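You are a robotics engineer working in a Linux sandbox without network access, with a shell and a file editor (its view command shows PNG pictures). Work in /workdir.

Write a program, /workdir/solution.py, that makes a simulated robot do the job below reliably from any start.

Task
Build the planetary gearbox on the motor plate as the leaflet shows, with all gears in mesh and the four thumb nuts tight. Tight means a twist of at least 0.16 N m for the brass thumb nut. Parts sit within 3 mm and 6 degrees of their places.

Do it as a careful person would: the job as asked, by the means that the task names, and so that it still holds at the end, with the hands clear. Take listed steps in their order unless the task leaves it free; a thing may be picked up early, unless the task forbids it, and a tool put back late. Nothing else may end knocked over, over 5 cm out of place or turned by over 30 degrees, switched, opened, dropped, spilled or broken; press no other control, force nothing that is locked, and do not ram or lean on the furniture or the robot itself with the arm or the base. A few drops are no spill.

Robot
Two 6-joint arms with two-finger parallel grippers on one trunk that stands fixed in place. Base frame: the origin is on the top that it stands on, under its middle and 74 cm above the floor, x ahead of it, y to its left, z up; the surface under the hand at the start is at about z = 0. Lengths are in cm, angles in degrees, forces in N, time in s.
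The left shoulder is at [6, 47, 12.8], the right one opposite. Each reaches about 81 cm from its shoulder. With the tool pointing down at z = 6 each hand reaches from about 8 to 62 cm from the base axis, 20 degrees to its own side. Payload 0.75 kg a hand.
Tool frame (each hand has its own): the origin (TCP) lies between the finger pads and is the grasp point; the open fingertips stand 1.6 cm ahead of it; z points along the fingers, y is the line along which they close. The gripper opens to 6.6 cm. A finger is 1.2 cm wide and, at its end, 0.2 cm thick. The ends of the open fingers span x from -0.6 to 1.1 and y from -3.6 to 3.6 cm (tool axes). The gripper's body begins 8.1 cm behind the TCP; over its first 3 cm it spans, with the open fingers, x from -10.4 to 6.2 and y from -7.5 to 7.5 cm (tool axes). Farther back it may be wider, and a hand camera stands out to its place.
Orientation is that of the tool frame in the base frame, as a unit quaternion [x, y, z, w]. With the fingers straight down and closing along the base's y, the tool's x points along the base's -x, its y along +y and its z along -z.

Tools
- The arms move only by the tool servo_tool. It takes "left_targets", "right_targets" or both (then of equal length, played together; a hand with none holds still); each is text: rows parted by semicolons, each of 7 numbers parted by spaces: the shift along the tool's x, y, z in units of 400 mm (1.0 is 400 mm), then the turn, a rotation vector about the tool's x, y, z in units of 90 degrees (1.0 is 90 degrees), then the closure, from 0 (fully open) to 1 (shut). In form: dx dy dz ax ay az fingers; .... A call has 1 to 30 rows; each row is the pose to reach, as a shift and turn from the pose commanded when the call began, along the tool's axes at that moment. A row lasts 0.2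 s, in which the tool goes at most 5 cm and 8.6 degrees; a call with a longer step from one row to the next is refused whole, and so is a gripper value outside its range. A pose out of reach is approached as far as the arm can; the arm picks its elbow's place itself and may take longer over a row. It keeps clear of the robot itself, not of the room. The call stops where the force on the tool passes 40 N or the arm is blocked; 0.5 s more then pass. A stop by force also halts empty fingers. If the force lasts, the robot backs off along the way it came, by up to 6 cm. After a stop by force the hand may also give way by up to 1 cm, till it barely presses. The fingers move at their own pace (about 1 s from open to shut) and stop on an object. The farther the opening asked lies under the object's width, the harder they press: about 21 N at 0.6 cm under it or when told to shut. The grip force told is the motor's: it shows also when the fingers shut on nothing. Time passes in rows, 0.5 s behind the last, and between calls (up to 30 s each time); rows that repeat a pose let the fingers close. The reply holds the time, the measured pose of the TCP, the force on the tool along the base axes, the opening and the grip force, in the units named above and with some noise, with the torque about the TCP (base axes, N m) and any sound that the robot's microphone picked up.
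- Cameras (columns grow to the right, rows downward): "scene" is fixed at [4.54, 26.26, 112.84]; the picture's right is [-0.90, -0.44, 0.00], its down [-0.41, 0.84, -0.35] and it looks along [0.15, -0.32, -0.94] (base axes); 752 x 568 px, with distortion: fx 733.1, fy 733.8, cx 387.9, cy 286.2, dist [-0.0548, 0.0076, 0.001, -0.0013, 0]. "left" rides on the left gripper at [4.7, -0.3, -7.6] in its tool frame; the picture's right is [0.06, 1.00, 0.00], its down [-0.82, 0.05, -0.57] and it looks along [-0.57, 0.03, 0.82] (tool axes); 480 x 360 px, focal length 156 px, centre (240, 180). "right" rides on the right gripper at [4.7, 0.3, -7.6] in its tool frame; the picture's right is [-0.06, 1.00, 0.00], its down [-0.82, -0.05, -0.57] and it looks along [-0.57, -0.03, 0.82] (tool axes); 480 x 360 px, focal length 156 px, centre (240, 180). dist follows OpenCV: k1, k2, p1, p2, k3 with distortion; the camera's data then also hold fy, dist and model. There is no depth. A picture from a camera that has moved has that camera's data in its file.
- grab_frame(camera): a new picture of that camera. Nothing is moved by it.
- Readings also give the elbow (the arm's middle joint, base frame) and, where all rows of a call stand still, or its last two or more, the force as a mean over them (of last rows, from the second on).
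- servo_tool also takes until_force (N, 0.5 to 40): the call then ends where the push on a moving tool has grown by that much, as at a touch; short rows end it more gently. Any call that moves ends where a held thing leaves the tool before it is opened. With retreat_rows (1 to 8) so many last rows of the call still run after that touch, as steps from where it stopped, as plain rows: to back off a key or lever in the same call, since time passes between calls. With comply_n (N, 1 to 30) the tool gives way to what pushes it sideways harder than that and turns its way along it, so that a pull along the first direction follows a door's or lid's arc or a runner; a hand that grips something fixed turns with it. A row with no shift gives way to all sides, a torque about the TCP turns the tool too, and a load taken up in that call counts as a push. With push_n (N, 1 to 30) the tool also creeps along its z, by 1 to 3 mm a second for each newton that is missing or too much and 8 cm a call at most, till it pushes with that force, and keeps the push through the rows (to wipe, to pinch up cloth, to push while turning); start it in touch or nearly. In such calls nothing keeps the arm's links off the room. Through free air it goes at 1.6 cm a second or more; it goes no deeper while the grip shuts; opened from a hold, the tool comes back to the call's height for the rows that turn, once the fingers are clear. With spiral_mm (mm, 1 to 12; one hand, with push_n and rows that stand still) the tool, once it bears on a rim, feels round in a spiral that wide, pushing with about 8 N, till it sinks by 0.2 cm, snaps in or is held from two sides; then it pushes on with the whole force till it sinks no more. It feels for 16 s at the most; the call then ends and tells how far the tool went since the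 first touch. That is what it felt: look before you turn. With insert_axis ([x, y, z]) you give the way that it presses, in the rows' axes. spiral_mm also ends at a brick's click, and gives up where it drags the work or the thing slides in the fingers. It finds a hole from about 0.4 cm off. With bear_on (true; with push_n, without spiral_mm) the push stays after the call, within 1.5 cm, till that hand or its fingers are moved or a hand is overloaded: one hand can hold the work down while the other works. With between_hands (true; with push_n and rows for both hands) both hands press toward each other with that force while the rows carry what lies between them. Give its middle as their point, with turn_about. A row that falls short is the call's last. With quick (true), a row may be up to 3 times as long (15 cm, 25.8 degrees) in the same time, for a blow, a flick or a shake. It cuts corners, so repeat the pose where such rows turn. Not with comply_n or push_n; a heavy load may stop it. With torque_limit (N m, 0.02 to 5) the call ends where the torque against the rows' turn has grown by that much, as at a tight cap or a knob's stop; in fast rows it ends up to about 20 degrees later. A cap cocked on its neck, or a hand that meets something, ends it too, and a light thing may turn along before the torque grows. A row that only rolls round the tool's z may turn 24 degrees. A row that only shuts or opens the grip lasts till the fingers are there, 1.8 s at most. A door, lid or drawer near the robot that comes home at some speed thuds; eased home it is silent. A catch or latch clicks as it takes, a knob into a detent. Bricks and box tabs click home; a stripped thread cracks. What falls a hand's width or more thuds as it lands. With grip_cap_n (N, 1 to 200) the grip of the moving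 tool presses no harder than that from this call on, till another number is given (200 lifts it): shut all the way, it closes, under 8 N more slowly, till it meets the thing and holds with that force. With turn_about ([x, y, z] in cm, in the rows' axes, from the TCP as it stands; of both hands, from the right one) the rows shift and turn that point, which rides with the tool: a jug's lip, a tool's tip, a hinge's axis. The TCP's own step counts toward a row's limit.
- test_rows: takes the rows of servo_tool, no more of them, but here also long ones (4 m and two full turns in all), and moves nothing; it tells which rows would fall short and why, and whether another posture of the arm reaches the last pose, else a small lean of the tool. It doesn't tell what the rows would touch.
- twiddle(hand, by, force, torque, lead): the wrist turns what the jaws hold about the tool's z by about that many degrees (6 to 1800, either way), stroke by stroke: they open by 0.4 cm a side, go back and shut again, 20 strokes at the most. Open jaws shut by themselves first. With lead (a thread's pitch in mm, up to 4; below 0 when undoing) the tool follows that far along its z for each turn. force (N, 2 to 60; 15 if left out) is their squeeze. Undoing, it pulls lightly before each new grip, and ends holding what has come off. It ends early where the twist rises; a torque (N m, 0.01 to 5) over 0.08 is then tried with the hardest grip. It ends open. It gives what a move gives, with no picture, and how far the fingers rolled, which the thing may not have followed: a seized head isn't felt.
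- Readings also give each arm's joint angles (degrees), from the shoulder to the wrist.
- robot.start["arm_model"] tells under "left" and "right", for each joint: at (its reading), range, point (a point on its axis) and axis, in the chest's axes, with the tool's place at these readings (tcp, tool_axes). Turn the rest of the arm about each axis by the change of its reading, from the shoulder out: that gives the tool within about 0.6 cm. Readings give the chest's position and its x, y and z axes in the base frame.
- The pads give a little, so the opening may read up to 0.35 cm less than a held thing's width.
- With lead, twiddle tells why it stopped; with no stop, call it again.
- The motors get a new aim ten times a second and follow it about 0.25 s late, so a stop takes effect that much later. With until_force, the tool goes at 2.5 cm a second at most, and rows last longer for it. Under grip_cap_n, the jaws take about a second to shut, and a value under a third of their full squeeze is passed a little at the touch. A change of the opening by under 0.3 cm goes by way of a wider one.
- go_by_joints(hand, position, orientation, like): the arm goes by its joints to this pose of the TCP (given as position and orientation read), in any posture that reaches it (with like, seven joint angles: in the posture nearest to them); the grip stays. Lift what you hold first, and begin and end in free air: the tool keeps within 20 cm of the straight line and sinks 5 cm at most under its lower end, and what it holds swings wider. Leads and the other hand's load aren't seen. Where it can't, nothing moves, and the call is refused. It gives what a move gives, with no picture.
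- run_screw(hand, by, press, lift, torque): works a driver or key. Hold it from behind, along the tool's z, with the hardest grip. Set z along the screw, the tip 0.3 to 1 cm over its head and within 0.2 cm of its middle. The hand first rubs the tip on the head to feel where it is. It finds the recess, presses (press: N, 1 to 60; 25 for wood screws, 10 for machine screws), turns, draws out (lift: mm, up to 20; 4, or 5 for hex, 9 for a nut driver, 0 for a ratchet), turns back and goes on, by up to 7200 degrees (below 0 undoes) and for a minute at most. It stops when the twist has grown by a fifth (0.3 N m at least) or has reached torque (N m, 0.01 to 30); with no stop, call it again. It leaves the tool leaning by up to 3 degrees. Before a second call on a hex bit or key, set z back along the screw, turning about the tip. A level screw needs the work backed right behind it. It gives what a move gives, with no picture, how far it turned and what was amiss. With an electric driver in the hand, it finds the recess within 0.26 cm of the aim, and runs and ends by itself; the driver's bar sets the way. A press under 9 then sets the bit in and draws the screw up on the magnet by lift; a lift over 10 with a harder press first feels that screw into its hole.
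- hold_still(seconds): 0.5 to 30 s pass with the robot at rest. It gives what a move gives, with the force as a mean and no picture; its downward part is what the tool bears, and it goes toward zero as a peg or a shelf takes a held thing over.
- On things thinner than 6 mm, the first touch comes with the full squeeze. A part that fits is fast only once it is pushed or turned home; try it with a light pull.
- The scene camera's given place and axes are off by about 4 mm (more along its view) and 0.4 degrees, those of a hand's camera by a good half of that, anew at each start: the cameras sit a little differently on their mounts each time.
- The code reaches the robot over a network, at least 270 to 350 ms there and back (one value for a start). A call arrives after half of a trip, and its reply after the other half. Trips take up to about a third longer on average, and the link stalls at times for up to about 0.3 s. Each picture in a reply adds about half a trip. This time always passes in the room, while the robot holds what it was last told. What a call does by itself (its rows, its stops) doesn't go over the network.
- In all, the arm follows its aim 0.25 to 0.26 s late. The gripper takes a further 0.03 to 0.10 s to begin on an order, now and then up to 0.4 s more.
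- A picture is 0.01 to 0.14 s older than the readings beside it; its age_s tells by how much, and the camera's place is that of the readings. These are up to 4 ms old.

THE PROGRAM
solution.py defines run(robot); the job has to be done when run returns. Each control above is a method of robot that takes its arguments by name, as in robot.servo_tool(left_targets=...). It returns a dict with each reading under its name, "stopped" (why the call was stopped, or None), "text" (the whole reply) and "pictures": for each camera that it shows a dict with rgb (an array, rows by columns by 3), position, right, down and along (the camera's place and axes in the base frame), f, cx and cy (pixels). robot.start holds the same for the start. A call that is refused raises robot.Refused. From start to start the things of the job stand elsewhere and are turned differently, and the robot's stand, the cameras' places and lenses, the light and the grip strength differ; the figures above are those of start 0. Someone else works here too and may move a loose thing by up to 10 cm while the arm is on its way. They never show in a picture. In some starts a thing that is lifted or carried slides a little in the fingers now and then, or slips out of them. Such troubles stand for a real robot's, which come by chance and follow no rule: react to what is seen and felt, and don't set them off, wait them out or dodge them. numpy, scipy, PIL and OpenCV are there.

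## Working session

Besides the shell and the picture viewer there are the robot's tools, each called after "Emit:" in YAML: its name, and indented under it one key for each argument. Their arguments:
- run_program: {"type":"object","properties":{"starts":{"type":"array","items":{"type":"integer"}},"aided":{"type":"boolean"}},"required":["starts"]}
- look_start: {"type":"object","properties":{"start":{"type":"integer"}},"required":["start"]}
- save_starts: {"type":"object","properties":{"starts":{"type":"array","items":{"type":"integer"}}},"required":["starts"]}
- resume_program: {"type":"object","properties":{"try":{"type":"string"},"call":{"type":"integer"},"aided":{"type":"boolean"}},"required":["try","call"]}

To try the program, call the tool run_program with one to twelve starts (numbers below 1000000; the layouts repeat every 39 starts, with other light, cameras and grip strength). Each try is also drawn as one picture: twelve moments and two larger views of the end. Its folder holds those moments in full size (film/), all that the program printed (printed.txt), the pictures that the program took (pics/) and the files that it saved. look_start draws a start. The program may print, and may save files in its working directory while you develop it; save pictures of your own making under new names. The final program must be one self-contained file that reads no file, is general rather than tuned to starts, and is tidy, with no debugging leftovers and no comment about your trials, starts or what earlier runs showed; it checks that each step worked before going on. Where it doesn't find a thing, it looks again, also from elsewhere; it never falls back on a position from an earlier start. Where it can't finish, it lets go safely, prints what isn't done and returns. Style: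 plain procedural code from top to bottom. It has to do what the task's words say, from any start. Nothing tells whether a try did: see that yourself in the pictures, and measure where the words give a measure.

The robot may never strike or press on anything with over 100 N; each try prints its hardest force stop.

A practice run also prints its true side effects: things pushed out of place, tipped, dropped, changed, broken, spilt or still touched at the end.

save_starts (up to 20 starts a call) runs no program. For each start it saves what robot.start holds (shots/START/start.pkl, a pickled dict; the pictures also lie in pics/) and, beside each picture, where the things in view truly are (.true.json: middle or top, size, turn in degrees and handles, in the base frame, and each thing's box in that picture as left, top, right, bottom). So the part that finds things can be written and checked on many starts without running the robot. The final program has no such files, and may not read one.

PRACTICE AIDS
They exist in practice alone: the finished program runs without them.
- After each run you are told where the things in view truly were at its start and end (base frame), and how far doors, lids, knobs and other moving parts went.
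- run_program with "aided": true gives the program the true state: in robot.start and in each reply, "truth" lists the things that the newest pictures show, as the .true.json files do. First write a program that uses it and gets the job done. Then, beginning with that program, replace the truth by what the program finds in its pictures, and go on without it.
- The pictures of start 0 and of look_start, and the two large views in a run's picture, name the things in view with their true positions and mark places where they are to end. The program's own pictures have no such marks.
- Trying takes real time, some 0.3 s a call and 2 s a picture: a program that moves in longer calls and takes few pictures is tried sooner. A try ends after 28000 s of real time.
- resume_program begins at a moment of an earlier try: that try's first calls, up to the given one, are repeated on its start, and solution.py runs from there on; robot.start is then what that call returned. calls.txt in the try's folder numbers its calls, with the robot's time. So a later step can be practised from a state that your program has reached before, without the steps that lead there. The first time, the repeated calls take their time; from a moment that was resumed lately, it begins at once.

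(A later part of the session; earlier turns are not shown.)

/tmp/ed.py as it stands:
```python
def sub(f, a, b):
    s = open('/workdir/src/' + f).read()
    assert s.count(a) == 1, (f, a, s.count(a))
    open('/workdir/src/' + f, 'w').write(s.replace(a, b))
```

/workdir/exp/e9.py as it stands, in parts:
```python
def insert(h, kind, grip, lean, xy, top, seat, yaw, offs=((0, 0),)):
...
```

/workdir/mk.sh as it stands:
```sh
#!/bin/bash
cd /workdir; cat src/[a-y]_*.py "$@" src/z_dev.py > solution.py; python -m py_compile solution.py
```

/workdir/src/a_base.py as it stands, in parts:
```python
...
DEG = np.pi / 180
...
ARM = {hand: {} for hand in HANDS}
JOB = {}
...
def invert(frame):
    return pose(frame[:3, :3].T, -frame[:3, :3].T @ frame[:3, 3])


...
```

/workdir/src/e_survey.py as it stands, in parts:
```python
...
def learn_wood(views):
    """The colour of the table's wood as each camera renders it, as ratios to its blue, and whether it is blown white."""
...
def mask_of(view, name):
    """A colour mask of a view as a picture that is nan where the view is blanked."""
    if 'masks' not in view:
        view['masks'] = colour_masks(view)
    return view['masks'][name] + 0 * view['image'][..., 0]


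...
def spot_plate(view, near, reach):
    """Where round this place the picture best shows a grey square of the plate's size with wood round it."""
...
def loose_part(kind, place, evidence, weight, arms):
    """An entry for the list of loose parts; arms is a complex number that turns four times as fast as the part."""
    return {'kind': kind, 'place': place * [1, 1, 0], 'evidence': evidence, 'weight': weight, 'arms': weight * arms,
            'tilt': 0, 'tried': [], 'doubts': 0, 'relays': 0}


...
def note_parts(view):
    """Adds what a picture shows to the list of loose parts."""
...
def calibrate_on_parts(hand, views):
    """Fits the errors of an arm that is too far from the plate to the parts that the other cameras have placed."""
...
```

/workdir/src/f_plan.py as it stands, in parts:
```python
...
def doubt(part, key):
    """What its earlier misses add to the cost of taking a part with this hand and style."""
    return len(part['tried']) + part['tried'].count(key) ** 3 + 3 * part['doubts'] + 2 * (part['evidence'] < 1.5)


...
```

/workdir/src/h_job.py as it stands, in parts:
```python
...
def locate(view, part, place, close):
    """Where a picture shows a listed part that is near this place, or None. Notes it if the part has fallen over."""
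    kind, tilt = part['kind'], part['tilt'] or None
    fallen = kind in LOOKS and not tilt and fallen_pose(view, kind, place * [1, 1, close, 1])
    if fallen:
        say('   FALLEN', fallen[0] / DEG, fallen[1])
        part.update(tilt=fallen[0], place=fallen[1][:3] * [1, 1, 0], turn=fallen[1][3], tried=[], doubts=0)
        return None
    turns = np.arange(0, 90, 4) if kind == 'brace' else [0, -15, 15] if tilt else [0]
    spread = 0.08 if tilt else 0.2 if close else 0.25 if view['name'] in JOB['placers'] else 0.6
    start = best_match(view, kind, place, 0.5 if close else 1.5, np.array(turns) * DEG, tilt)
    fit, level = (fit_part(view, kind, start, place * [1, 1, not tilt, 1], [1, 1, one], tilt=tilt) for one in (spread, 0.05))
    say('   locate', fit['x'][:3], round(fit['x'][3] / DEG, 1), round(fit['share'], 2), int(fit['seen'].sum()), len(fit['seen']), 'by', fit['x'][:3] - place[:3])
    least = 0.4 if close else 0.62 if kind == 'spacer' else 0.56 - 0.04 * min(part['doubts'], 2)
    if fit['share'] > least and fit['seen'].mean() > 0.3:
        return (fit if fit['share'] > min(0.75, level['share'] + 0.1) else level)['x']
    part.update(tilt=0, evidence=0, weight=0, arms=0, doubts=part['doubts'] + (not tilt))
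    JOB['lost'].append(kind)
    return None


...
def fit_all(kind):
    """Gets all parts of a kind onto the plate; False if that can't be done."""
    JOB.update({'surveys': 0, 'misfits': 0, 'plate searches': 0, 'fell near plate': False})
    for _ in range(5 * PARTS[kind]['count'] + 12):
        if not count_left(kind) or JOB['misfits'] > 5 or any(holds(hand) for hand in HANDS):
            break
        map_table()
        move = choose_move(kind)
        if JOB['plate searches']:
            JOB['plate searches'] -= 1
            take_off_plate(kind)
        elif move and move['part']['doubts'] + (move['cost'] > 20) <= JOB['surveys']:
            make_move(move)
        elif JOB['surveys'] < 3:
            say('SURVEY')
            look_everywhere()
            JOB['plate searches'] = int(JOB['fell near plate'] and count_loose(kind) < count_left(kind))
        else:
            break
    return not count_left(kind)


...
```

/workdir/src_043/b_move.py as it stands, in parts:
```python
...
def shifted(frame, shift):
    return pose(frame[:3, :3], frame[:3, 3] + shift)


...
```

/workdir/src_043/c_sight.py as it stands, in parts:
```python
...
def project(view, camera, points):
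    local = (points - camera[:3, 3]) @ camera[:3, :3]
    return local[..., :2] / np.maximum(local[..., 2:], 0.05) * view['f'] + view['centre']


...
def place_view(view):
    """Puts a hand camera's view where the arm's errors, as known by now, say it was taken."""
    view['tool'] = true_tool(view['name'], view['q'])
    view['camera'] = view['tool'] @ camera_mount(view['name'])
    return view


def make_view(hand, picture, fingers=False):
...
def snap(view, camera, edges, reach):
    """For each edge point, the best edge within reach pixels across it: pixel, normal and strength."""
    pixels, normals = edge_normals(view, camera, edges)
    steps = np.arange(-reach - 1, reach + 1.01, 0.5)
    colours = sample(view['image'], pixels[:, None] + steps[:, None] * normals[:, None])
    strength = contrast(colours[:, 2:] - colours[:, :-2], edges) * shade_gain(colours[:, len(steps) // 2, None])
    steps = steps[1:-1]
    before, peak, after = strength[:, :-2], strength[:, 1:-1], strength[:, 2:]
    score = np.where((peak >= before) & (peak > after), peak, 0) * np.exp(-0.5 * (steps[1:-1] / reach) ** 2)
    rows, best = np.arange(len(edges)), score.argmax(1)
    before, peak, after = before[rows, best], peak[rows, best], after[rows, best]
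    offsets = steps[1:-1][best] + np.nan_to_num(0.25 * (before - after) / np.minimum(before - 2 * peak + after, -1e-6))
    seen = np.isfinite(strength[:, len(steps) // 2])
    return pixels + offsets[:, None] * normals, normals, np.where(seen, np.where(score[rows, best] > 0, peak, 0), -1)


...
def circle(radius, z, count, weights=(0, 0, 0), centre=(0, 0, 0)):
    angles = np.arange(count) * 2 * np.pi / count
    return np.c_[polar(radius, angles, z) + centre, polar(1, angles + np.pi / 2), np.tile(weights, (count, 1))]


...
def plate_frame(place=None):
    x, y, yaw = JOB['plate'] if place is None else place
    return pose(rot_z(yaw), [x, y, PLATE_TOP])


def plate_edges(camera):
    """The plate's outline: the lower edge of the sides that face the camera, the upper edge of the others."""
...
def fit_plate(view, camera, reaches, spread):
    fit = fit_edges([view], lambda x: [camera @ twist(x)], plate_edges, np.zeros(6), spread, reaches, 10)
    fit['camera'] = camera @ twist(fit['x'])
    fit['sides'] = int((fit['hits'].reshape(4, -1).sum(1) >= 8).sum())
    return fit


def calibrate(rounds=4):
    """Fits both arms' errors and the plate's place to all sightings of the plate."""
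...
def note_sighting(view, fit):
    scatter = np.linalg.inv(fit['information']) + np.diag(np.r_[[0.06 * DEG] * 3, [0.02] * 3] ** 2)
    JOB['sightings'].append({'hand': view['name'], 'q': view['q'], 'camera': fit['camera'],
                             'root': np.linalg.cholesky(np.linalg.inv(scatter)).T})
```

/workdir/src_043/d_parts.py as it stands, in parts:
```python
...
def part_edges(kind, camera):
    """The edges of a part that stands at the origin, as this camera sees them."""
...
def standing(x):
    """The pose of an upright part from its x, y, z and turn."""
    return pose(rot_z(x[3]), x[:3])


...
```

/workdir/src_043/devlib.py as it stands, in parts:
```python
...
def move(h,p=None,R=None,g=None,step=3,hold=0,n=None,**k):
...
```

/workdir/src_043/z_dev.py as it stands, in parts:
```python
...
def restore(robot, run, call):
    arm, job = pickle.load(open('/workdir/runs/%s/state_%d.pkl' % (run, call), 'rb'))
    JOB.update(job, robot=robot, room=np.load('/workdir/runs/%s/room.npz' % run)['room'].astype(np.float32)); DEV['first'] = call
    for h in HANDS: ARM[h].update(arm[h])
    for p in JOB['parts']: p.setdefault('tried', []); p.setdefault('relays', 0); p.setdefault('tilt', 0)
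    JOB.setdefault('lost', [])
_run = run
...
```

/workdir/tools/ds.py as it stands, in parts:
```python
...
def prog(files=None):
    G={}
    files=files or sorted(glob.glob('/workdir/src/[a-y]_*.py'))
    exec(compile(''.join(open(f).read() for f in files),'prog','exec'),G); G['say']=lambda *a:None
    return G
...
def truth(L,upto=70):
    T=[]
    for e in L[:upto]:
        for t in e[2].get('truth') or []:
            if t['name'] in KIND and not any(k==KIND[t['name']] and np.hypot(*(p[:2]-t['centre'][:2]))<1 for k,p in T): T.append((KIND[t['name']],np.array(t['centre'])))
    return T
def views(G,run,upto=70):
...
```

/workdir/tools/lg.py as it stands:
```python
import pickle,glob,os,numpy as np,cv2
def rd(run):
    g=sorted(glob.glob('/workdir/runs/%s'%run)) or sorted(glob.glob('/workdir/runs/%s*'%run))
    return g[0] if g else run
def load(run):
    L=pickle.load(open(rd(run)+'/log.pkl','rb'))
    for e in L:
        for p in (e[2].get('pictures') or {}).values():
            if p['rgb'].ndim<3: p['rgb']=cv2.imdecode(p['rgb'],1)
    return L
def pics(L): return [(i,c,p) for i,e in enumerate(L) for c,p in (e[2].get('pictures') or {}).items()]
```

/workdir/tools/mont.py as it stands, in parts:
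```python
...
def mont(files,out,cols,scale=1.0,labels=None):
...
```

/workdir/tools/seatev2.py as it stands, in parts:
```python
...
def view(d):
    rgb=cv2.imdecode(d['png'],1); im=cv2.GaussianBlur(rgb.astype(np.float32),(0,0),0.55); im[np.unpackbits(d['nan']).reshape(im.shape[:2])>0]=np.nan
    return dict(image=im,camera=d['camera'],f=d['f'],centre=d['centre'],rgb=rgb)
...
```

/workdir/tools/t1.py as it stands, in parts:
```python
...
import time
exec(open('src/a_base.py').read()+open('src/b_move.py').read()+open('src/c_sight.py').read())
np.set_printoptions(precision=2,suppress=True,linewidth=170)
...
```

View /workdir/view/a.png

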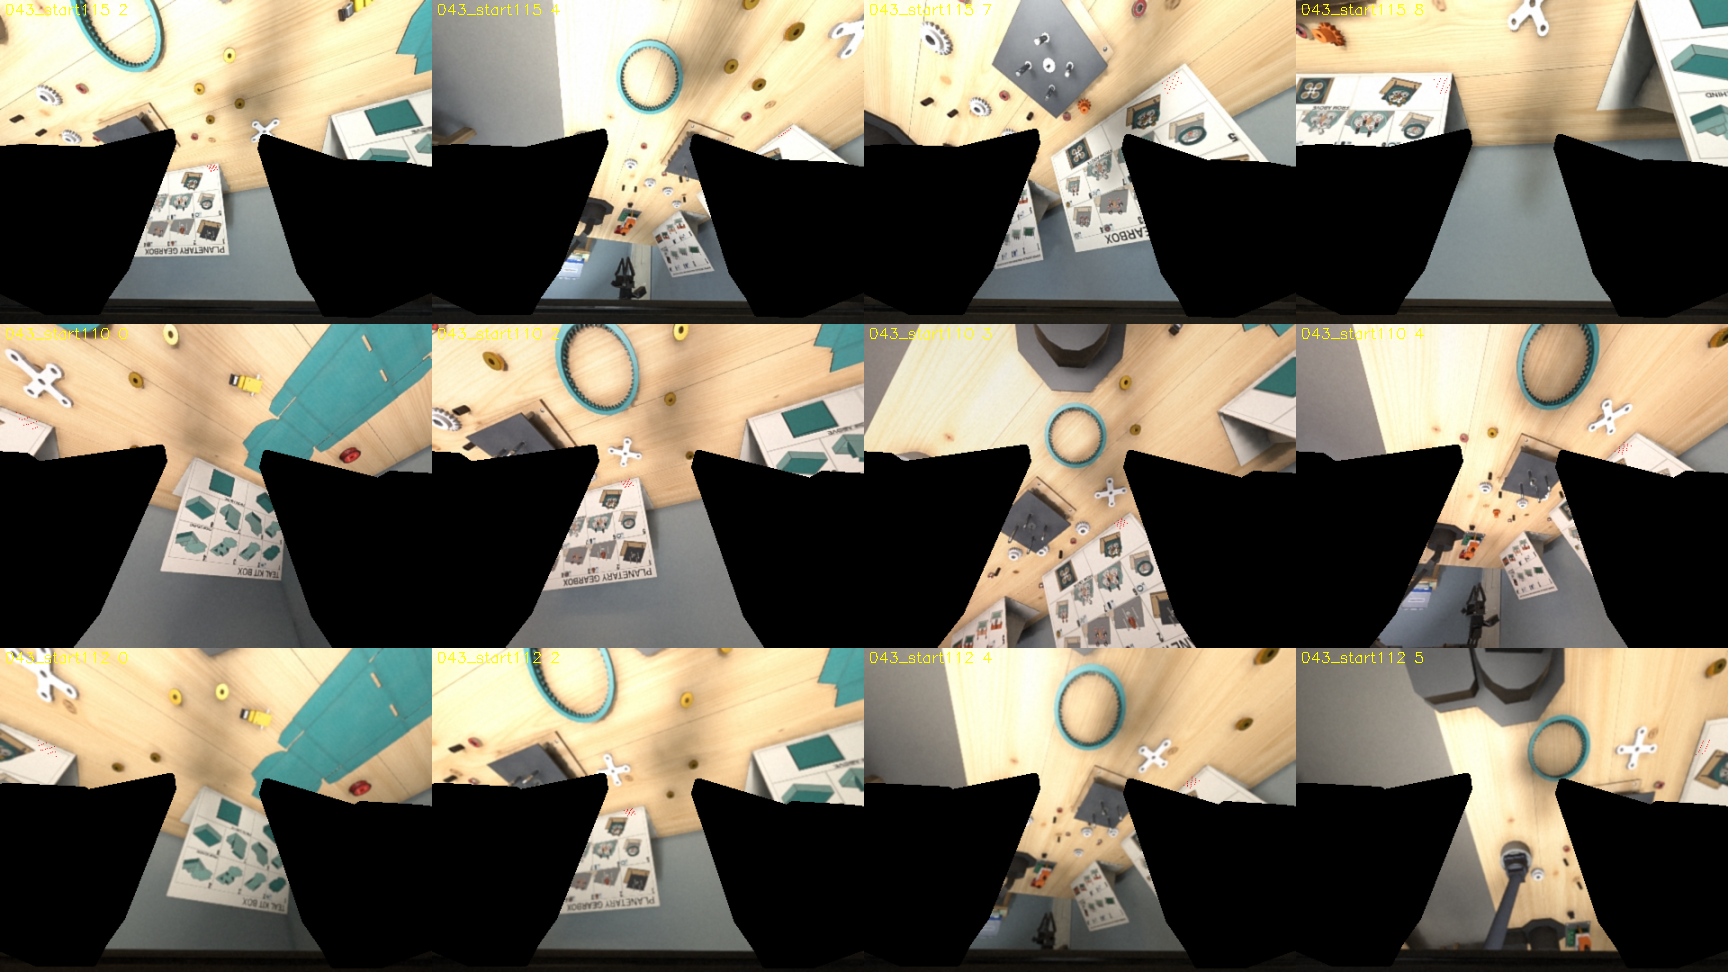

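```bash
cd /workdir && sed -n '1,30p' runs/043_start111/trace.txt | cut -c1-150; grep -n -A4 "MOVE planet" runs/043_start111/trace.txt | cut -c1-150 | head -70
```

```text
  49 left plate [33.5  15.25  0.  ] [-0.64 -1.14  1.25  0.31 -0.34 -0.21] 4 1.0
  51 left plate [33.75 14.71  0.  ] [ 0.31 -0.37  1.32 -0.01  0.11  0.08] 4 1.0
  54 left plate [33.6  15.06  0.  ] [-0.3  -0.43  0.34 -0.02 -0.24 -0.16] 4 1.0
  56 left plate [33.9  14.76  0.  ] [ 0.12 -0.31  0.36  0.23  0.06  0.2 ] 4 0.94
  58 left plate [33.5  15.24  0.  ] [ 0.06  0.24  0.32 -0.   -0.01 -0.24] 4 0.92
  58 left [ 0.28  0.13 -0.09 -0.5  -0.13  2.03] [33.62 14.9  -0.  ]
  62 right plate [35.87 15.4   0.  ] [ 4.9  -5.57 -3.72  2.62  3.47  1.82] 4 0.51
  64 right plate [36.12 15.4   0.  ] [ 6.81 -6.44  1.36  0.9   3.73  2.02] 4 0.3
  66 right plate [35.37 15.65  0.  ] [-0.17 -2.86 -3.87  1.94  0.92  1.31] 4 0.55
  68 right plate [35.62 15.65  0.  ] [ 2.13  0.91 -1.01 -1.71  1.64  0.79] 4 0.56
  70 right plate [36.37 15.4   0.  ] [ 5.81 -5.96 -3.47  2.21  4.04  2.22] 4 0.54
  72 right plate [36.12 15.4   0.  ] [ 0.42 -3.06  2.61 -0.16  0.34  2.09] 2 0.26
  74 right plate [35.62 15.4   0.  ] [ 4.83 -6.12 -3.13  2.86  3.44  1.34] 4 0.46
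  74 right [0. 0. 0. 0. 0. 0.] [33.62 14.9  -0.  ]
  74 t 123.1
  74 MOVE sun [ 8.34 -9.66] left (40, 0) [array([45., 45.,  0.])] 19.4 0 TRUE [8.4, -9.5] yaw 151.0 tilt 0 z 0.0
  79    rests ['0: 1.88 0.98', '108: 1.60 0.85'] 1.0
  79    locate [ 8.58 -9.6  -0.06] 221.4 0.89 56 56 by [ 0.24  0.07 -0.06]
  81    rests ['0: 1.20 0.61', '108: 1.14 0.55'] 1.0
  81    locate [ 8.55 -9.59 -0.09] 221.4 0.79 56 56 by [-0.02  0.   -0.03]
  81    miss [0.11 0.1  0.01]
  84    held [-0.64 -0.74 -0.    0.01 -0.06 -0.01] 0.76 1.66
  84    relay
  84    put [45. 45.  0.] 0.5
  90 t 169.0
  90 MOVE sun [45.14 45.06] left (0, 0) 0 1.2 0 TRUE [45.1, 45.0] yaw -84.0 tilt 0 z 0.0
  92    rests ['0: 1.72 0.85', '108: 0.53 0.30'] 1.0
  92    locate [45.24 45.01  0.  ] -2.9 0.95 56 56 by [ 0.1  -0.06  0.  ]
  94    rests ['0: 1.69 0.87', '108: 1.05 0.65'] 0.82
  94    locate [45.21 45.05 -0.02] -2.9 0.84 56 56 by [-0.03  0.04 -0.03]
155: 234 MOVE planet [16.25 15.29] left (30, 0) [array([45., 45.,  0.])] 25.0 0 TRUE [16.1, 15.6] yaw 2.0 tilt 0 z 0.0
156- 237    rests ['0: 1.53 0.79', '90: 1.19 0.59', '180: 0.75 0.40'] 1.0
157- 237    locate [16.36 15.47  0.03] 212.9 0.84 80 80 by [0.11 0.18 0.03]
158- 239    rests ['0: 1.48 0.79', '90: 0.92 0.40', '180: 0.23 0.11'] 0.86
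159- 239    locate [16.42 15.51  0.01] 212.9 0.68 80 80 by [ 0.05  0.04 -0.02]
--
165: 248 MOVE planet [45.08 45.07] left (0, 0) 3 0.0 0 TRUE [44.9, 45.0] yaw 139.0 tilt 0 z 0.0
166- 250    rests ['0: 1.85 0.93', '90: 0.40 0.20', '180: 0.55 0.35'] 1.0
167- 250    locate [45.01 45.    0.04] -2.9 0.92 80 80 by [-0.07 -0.07  0.04]
168- 252    rests ['0: 1.70 0.90', '90: 0.58 0.30', '180: 0.40 0.25'] 0.81
169- 252    locate [45.02 45.02 -0.01] -2.9 0.95 80 80 by [ 0.    0.02 -0.05]
--
183: 266 MOVE planet [42.95 -1.25] right (20, 0) [array([18.,  0.,  0.])] 40.3 0 TRUE [42.7, -1.1] yaw -42.0 tilt 0 z 0.0
184- 270    rests ['0: 0.77 0.32', '90: 0.54 0.30', '180: 0.35 0.20'] 0.4
185- 270    locate [43.16 -1.15 -1.05] 51.1 0.52 80 80 by [ 0.21  0.1  -1.05]
186- 270    NOT THERE
187- 272    look round 0 1 3
--
191: 277 MOVE planet [29.59 -5.23] left (-20, 0) 2 41.8 0 TRUE [29.4, -5.1] yaw 176.0 tilt 0 z 0.0
192- 281    rests ['0: 1.62 0.82', '90: 0.38 0.21', '180: 0.43 0.20'] 1.0
193- 281    locate [29.67 -5.15 -0.19] 75.5 0.81 80 80 by [ 0.09  0.08 -0.19]
194- 283    rests ['0: 1.75 0.90', '90: 0.30 0.16', '180: 0.36 0.15'] 0.83
195- 283    locate [29.66 -5.17 -0.17] 75.5 0.92 80 80 by [-0.02 -0.01  0.02]
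--
209: 298 MOVE planet [ 63.22 -27.57] right (-30, 0) [array([21.,  0.,  0.])] 231.4 0 TRUE [35.9, -20.7] yaw 70.0 tilt 0 z 0.0
210- 301 !! servo_tool stopped in row 8 (right hand): the force on the tool passed its limit at 40 N (the readings are from after the stop); the comma
211- 304    rests ['0: 0.52 0.20', '90: 0.47 0.33', '180: 0.71 0.40'] 0.36
212- 304    locate [ 61.77 -27.5    0.1 ] 123.7 0.21 80 80 by [-1.45  0.08  0.1 ]
213- 304    NOT THERE
--
218: 311 MOVE planet [ 35.61 -20.99] right (-30, 0) [array([18.,  3.,  0.])] 716.0 0 TRUE [35.9, -20.7] yaw 70.0 tilt 0 z 0.0
219- 312 !! servo_tool None {'right hand out of reach, approached as far as the arm can': 'row 13 (row 13: joint 5 at its end (1 is at the shoulder); 
220- 314 !! servo_tool None {'right hand out of reach, approached as far as the arm can': 'row 1 (row 1: joint 5 at its end (1 is at the shoulder); sh
221- 317    look round 0 0 2
222- 319    look round 100 0 2
--
225: 322 MOVE planet [ 35.61 -20.99] right (-30, 0) [array([18.,  3.,  0.])] 718.0 0 TRUE [35.9, -20.7] yaw 70.0 tilt 0 z 0.0
226- 323 !! servo_tool None {'right hand out of reach, approached as far as the arm can': 'row 15 (row 15: joint 5 at its end (1 is at the shoulder); 
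227- 325 !! servo_tool None {'right hand out of reach, approached as far as the arm can': 'row 2 (row 2: joint 5 at its end (1 is at the shoulder); sh
228- 328    look round 0 0 2
229- 330    look round 100 0 2
--
232: 333 MOVE planet [ 35.61 -20.99] right (-30, 0) [array([18.,  3.,  0.])] 720.0 0 TRUE [35.9, -20.7] yaw 70.0 tilt 0 z 0.0
233- 334 !! servo_tool None {'right hand out of reach, approached as far as the arm can': 'row 15 (row 15: joint 5 at its end (1 is at the shoulder); 
234- 337    rests ['0: 0.68 0.23', '90: 0.37 0.21', '180: 0.49 0.25'] 0.6
235- 337    locate [ 36.13 -21.25  -1.31] 86.3 0.5 80 80 by [ 0.52 -0.26 -1.31]
236- 337    NOT THERE
--
244: 390 MOVE planet [41.9  -0.01] right (10, 0) [array([18.,  0.,  0.])] 21.6 0 TRUE [42.7, -1.1] yaw -42.0 tilt 0 z 0.0
245- 393    rests ['0: 0.31 0.07', '90: 0.44 0.21', '180: 0.36 0.15'] 0.15
246- 393    locate [42.94 -1.48 -0.63] 112.6 0.35 80 80 by [ 1.05 -1.47 -0.63]
247- 393    NOT THERE
248- 395    look round 0 0 2
--
252: 400 MOVE planet [33.62 56.36] left (0, 0) 1 2.0 0 TRUE [36.2, 12.3] yaw 88.0 tilt 0 z 6.0
253- 403    rests ['0: 0.77 0.35', '90: 0.57 0.29', '180: 0.52 0.25'] 0.58
254- 403    locate [32.45 57.06  0.12] 18.7 0.29 80 80 by [-1.17  0.71  0.12]
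255- 403    NOT THERE
256- 405    look round 0 0 2
--
260: 410 MOVE planet [20.94 15.37] left (0, 0) 1 13.1 0 TRUE [30.8, 12.3] yaw -21.0 tilt 0 z 6.0
261- 412    rests ['0: 0.58 0.30', '90: -0.01 0.00', '180: 0.70 0.50'] 0.92
262- 412    locate [19.97 14.72  0.15] 250.3 0.29 80 80 by [-0.97 -0.64  0.15]
263- 412    NOT THERE
264- 414    look round 0 0 2
--
268: 419 MOVE planet [42.8  -1.44] right (0, 0) [array([18.,  0.,  0.])] 25.4 0 TRUE [42.7, -1.1] yaw -42.0 tilt 0 z 0.0
269- 424    rests ['0: 1.01 0.30', '90: 0.28 0.15', '180: 0.81 0.45'] 0.49
270- 424    locate [43.02 -1.43 -0.54] 126.1 0.46 80 80 by [ 0.22  0.02 -0.54]
271- 424    NOT THERE
```

```bash
cd /workdir && cat > /tmp/e3.py <<'E'
import sys; sys.path.insert(0,'/tmp')
from ed import sub
sub('h_job.py', "move['part']['doubts'] + (move['cost'] > 20) <= JOB['surveys']:", "move['part']['doubts'] + move['cost'] // 25 <= JOB['surveys']:")
sub('c_sight.py', """    seen = np.isfinite(strength[:, len(steps) // 2])
""", """    seen = np.isfinite(strength[:, len(steps) // 2]) & ~(colours > 252).all((1, 2))
""")
E
python /tmp/e3.py; cat > /tmp/t4.py <<'E'
import sys; sys.path.insert(0,'/workdir/tools')
from ds import *
G=prog(); G['say']=lambda *a:print(*a); globals().update({k:v for k,v in G.items() if not k.startswith('__')})
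L,V=views(G,'043_start111',75); V=V[3:]
ARM['right']['errors']=np.zeros(20); 
arm,job=pickle.load(open(rd('043_start111')+'/state_74.pkl','rb'))
JOB['plate guess']=job['plate guess']; JOB['sightings']=job['sightings']
for v in V:
    if v['name']!='scene': place_view(v)
learn_wood(V[:21]); print(JOB['wood'],JOB['dazzled'])
ims=[];count=0
for v in V[26:]:
    place_view(v)
    place=spot_plate(v,JOB['plate'],(8,8))[0]
    fit=fit_plate(v,invert(plate_frame(place))@v['camera'],(12,8,4,2,2),np.r_[[0.08]*3,[1.5]*3]/(1+(count>0)))
    print(place,fit['x']*[57,57,57,1,1,1],fit['sides'],fit['share'])
    im=np.nan_to_num(v['image'])[...,::-1].astype(np.uint8).copy()
    g=mask_of(v,'grey')>0; im2=im.copy(); im2[g]=(255,0,0); im2[mask_of(v,'wood')>0]=(0,160,0)
    for cam,col in ((invert(plate_frame(place))@v['camera'],(255,0,0)),(fit['camera'],(0,0,255))):
        for p in project(v,cam,plate_edges(cam)[:,:3]): cv2.circle(im,(int(p[0]),int(p[1])),0,col)
    ims+=[im[:220,100:380],im2[:220,100:380]]
    if fit['sides']>=3 and fit['share']>0.68: note_sighting(v,fit); calibrate(); count+=1
print(ARM['right']['errors'][:6]/DEG)
mont(ims[:8],'/workdir/view/a.png',4,1.6,['']*8)
E
rm -f view/a.png; python /tmp/t4.py
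```

```text
{'left': array([1.46, 1.27, 1.  ], dtype=float32), 'scene': array([1.59, 1.32, 1.  ], dtype=float32), 'right': array([1.5 , 1.23, 1.  ], dtype=float32)} {'left': np.False_, 'scene': np.False_, 'right': np.True_}
[34.37 15.65  0.  ] [ 6.38 -4.91 -2.54  3.42  4.05  1.28] 4 0.4846938775510204
[34.12 15.4   0.  ] [ 0.34  2.02 -1.39 -0.81  0.34 -0.41] 4 0.6395348837209303
[34.37 15.65  0.  ] [ 0.68  1.34 -2.07 -0.33  0.77  0.46] 4 0.6758241758241759
[34.12 15.65  0.  ] [ 2.27  0.91 -0.93 -0.38  1.28  0.26] 4 0.5730337078651685
[34.37 15.65  0.  ] [ 5.67 -4.82 -2.85  3.32  3.55  1.48] 4 0.47
[34.62 15.4   0.  ] [ 4.49  1.51  1.64 -1.82  2.68  0.76] 3 0.4049079754601227
[34.37 15.65  0.  ] [ 2.99 -3.57 -2.93  2.51  2.04  0.56] 4 0.44086021505376344
[0. 0. 0. 0. 0. 0.]
```

View /workdir/view/a.png

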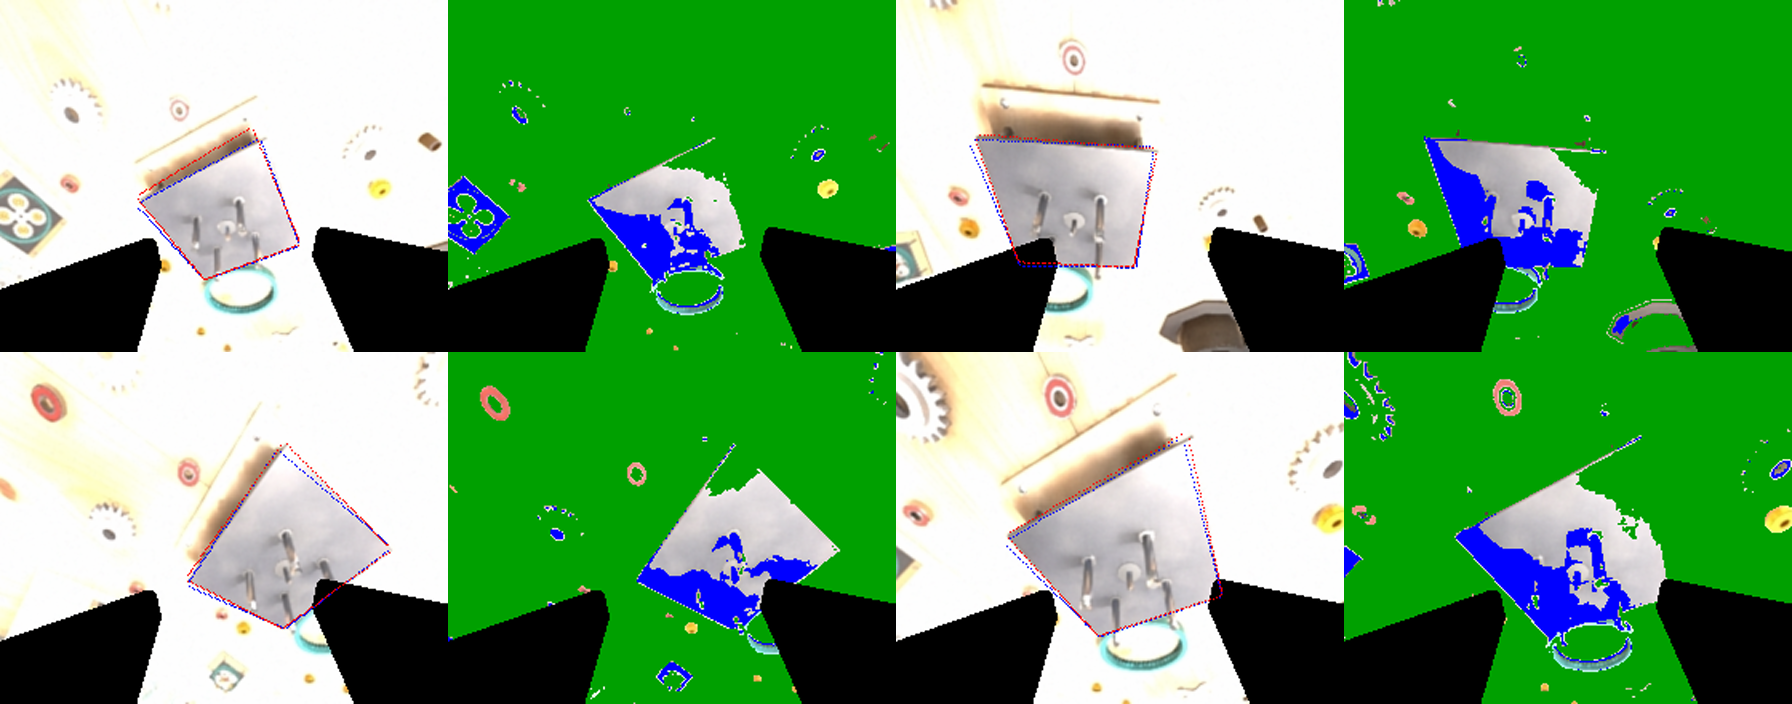

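```bash
cd /workdir && cat > /tmp/t5.py <<'E'
import sys,re; sys.path.insert(0,'/workdir/tools')
from ds import *
G=prog(); G['say']=lambda *a:print(*a); globals().update({k:v for k,v in G.items() if not k.startswith('__')})
L,V=views(G,'043_start111',75); V=V[3:]
arm,job=pickle.load(open(rd('043_start111')+'/state_74.pkl','rb'))
learn_wood(V[:21])
JOB['placers']=['left']; JOB['plate']=job['plate']
ARM['right']['errors']=np.zeros(20)
V[20]['camera']=shifted(V[20]['camera'],job['scene shift'])
for name in ('left','scene','right'):
    own=[v for v in V if v['name']==name]
    if name=='right': calibrate_on_parts(name,[place_view(v) for v in own]); print(ARM['right']['errors'][:6]/DEG, arm['right']['errors'][:6]/DEG)
    for v in own: note_parts(v if name=='scene' else place_view(v))
T=truth(L,75)
for p in JOB['parts']:
    t=min(T,key=lambda t:np.hypot(*(t[1]-p['place'])[:2])+9*(t[0]!=p['kind'])); print(p['kind'],p['place'][:2],round(p['evidence'],2),(t[1]-p['place'])[:2])
E=ARM['right']['errors']
L=load('043_start111'); ims=[]
T=open(rd('043_start111')+'/trace.txt').read().split('\n')
for l in T:
    m=re.match(r' *(\d+) MOVE (\w+) \[(.*?)\] (\w+)',l)
    if m: mv=m; first=True
    m=re.match(r' *(\d+) +locate',l)
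    if m and mv.group(4)=='right':
        call=int(m.group(1)); ARM['right'].update(L[call][3]['right']); ARM['right']['errors']=E
        v=make_view('right',L[call][2]['pictures']['right'])
        print(l[:100])
        if first: place=np.r_[np.array(mv.group(3).split(),float),0,0]
        x=locate(v,loose_part(mv.group(2),place[:3],1,1,1),place,not first); first=False
        print('  ->',mv.group(2),x)
        im=np.nan_to_num(v['image'])[...,::-1].astype(np.uint8).copy()
        if x is not None:
            place=x; cam=invert(standing(x))@v['camera']
            for p in project(v,cam,part_edges(mv.group(2),cam)[:,:3]): cv2.circle(im,(int(p[0]),int(p[1])),0,(0,0,255))
        ims.append(im[40:220,150:330])
mont(ims[:12],'/workdir/view/a.png',6,1.7,['']*12)
E
rm -f view/a.png; python /tmp/t5.py 2>&1 | cut -c1-130
```

```text
[-0.56 -0.26 -0.12  0.85  1.18 -2.29] [-0.45  0.17  0.36 -0.27  0.4  -0.02]
ring [38.98 33.09] 4.81 [-0.28  0.21]
brace [35.12 57.34] 2.68 [-0.22  0.16]
nut [48.03 21.07] 7.43 [-0.43 -4.37]
planet [16.25 15.29] 3.09 [-0.15  0.31]
nut [14.77 21.48] 6.94 [-0.27  0.12]
nut [53.57 43.78] 3.37 [-2.07 11.62]
nut [51.71 55.34] 3.5 [-0.21  0.06]
bearing [47.97 16.55] 2.74 [-0.37  0.15]
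spacer [ 9.73 17.27] 0.5 [-0.03  0.23]
bearing [35.5 -8.5] 2.47 [-0.2  0.4]
bearing [50.48  3.81] 4.46 [-0.48  0.29]
planet [29.52 -5.41] 3.2 [-0.12  0.31]
planet [42.89 -1.47] 4.49 [-0.19  0.37]
sun [ 8.36 -9.73] 2.92 [0.04 0.23]
bearing [33.48  3.08] 5.06 [-0.18  0.12]
spacer [ 23.22 -29.94] 1.22 [-1.62 11.64]
spacer [ 21.52 -18.44] 1.04 [0.08 0.14]
spacer [ 42.33 -26.62] 1.44 [0.07 0.42]
spacer [ 46.76 -15.67] 2.33 [0.04 0.37]
planet [ 35.61 -20.99] 0.57 [0.29 0.29]
planet [ 70.89 -44.14] 0.46 [-34.99  23.44]
spacer [ 70.29 -44.32] 0.36 [-27.89  18.12]
nut [ 8.21 -9.27] 0.41 [ 0.19 -0.23]
planet [ 54.75 -33.43] 0.13 [-18.85  12.73]
planet [59.73 29.6 ] 0.31 [-12.13 -12.9 ]
brace [59.03  6.21] 0.28 [-9.03 -2.11]
planet [ 61.37 -45.71] 0.32 [-25.47  25.01]
brace [63.59 28.31] 0.73 [-15.99 -11.61]
planet [80.   0.9] 0.16 [-37.3  -2. ]
 270    locate [43.16 -1.15 -1.05] 51.1 0.52 80 80 by [ 0.21  0.1  -1.05]
   rests ['0: 1.11 0.55', '90: 0.78 0.41', '180: 0.76 0.50'] 1.0
   locate [43.07 -0.73 -0.78] -0.0 0.79 58 80 by [ 0.12  0.52 -0.78]
  -> planet [43.07 -0.73 -0.78 -0.  ]
 304    locate [ 61.77 -27.5    0.1 ] 123.7 0.21 80 80 by [-1.45  0.08  0.1 ]
   rests ['0: 0.48 0.17', '90: 0.25 0.15', '180: 0.71 0.40'] 0.71
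   locate [ 61.99 -27.51   0.92] -0.0 0.2 74 80 by [-1.23  0.06  0.92]
  -> planet None
 337    locate [ 36.13 -21.25  -1.31] 86.3 0.5 80 80 by [ 0.52 -0.26 -1.31]
   rests ['0: 1.21 0.64', '90: 0.56 0.34', '180: 0.53 0.30'] 1.0
   locate [ 35.78 -21.05  -0.91] 0.0 0.85 47 80 by [ 0.17 -0.06 -0.91]
  -> planet [ 35.78 -21.05  -0.91   0.  ]
 393    locate [42.94 -1.48 -0.63] 112.6 0.35 80 80 by [ 1.05 -1.47 -0.63]
   rests ['0: 1.13 0.54', '90: 0.69 0.48', '180: 0.62 0.38'] 1.0
   locate [42.65 -1.29  0.02] -0.0 0.58 55 80 by [ 0.75 -1.28  0.02]
  -> planet [42.65 -1.28  0.   -0.  ]
 424    locate [43.02 -1.43 -0.54] 126.1 0.46 80 80 by [ 0.22  0.02 -0.54]
   rests ['0: 1.28 0.59', '90: 0.51 0.30', '180: 0.59 0.31'] 1.0
   locate [42.66 -1.28  0.07] 0.0 0.57 68 80 by [-0.14  0.16  0.07]
  -> planet [42.65 -1.25  0.   -0.  ]
 433    locate [ 36.09 -21.43  -1.69] 72.6 0.44 80 80 by [ 1.32 -0.88 -1.69]
   rests ['0: 0.75 0.33', '90: 0.47 0.30', '180: 0.60 0.40'] 0.92
   locate [ 35.76 -21.17  -1.34] 0.0 0.88 41 80 by [ 0.99 -0.62 -1.34]
  -> planet [ 35.76 -21.17  -1.34   0.  ]
 581    locate [42.93 -1.5  -0.57] 112.8 0.39 80 80 by [ 1.4  -1.41 -0.57]
   rests ['0: 1.20 0.53', '90: 0.71 0.50', '180: 0.66 0.43'] 1.0
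   locate [42.63 -1.3   0.06] -0.0 0.54 59 80 by [ 1.1  -1.21  0.06]
  -> planet None
 591    locate [ 64.69 -17.22   0.25] 41.1 0.14 80 80 by [-0.14  0.97  0.25]
   rests ['0: 0.31 0.15', '90: 0.22 0.11', '180: 0.05 0.05'] 1.0
   locate [ 64.01 -17.36   0.17] -0.0 0.16 80 80 by [-0.82  0.83  0.17]
  -> planet None
```

View /workdir/view/a.png

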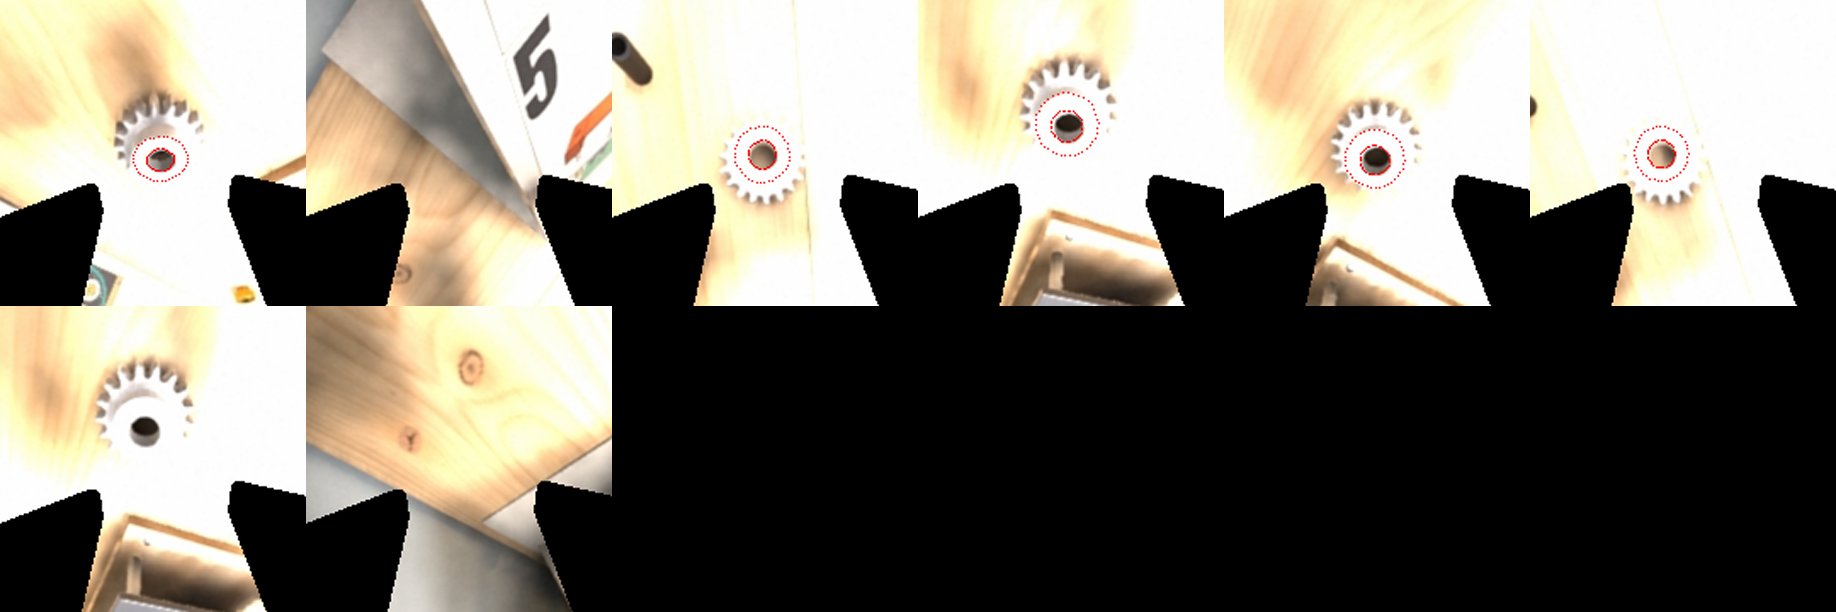

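```bash
cd /workdir && cat > /tmp/e4.py <<'E'
import sys; sys.path.insert(0,'/tmp')
from ed import sub
sub('h_job.py', "    spread = 0.08 if tilt else 0.2 if close", "    spread = 0.08 if tilt or JOB['dazzled'][view['name']] else 0.2 if close")
sub('f_plan.py', '''    """What its earlier misses add to the cost of taking a part with this hand and style."""
    return len(part['tried']) + part['tried'].count(key) ** 3 + 3 * part['doubts'] + 2 * (part['evidence'] < 1.5)
''', '''    """What earlier misses and a poor view add to the cost of taking a part with this hand and style."""
    return (len(part['tried']) + part['tried'].count(key) ** 3 + 3 * part['doubts'] + 2 * (part['evidence'] < 1.5)
            + 5 * JOB['dazzled'][key[0]])
''')
sub('z_dev.py', "JOB.setdefault('lost', [])", "JOB.setdefault('lost', []); JOB.setdefault('dazzled', dict(left=False, right=False, scene=False))")
E
python /tmp/e4.py && ./mk.sh exp/full.py
```

```text
(no output)
```

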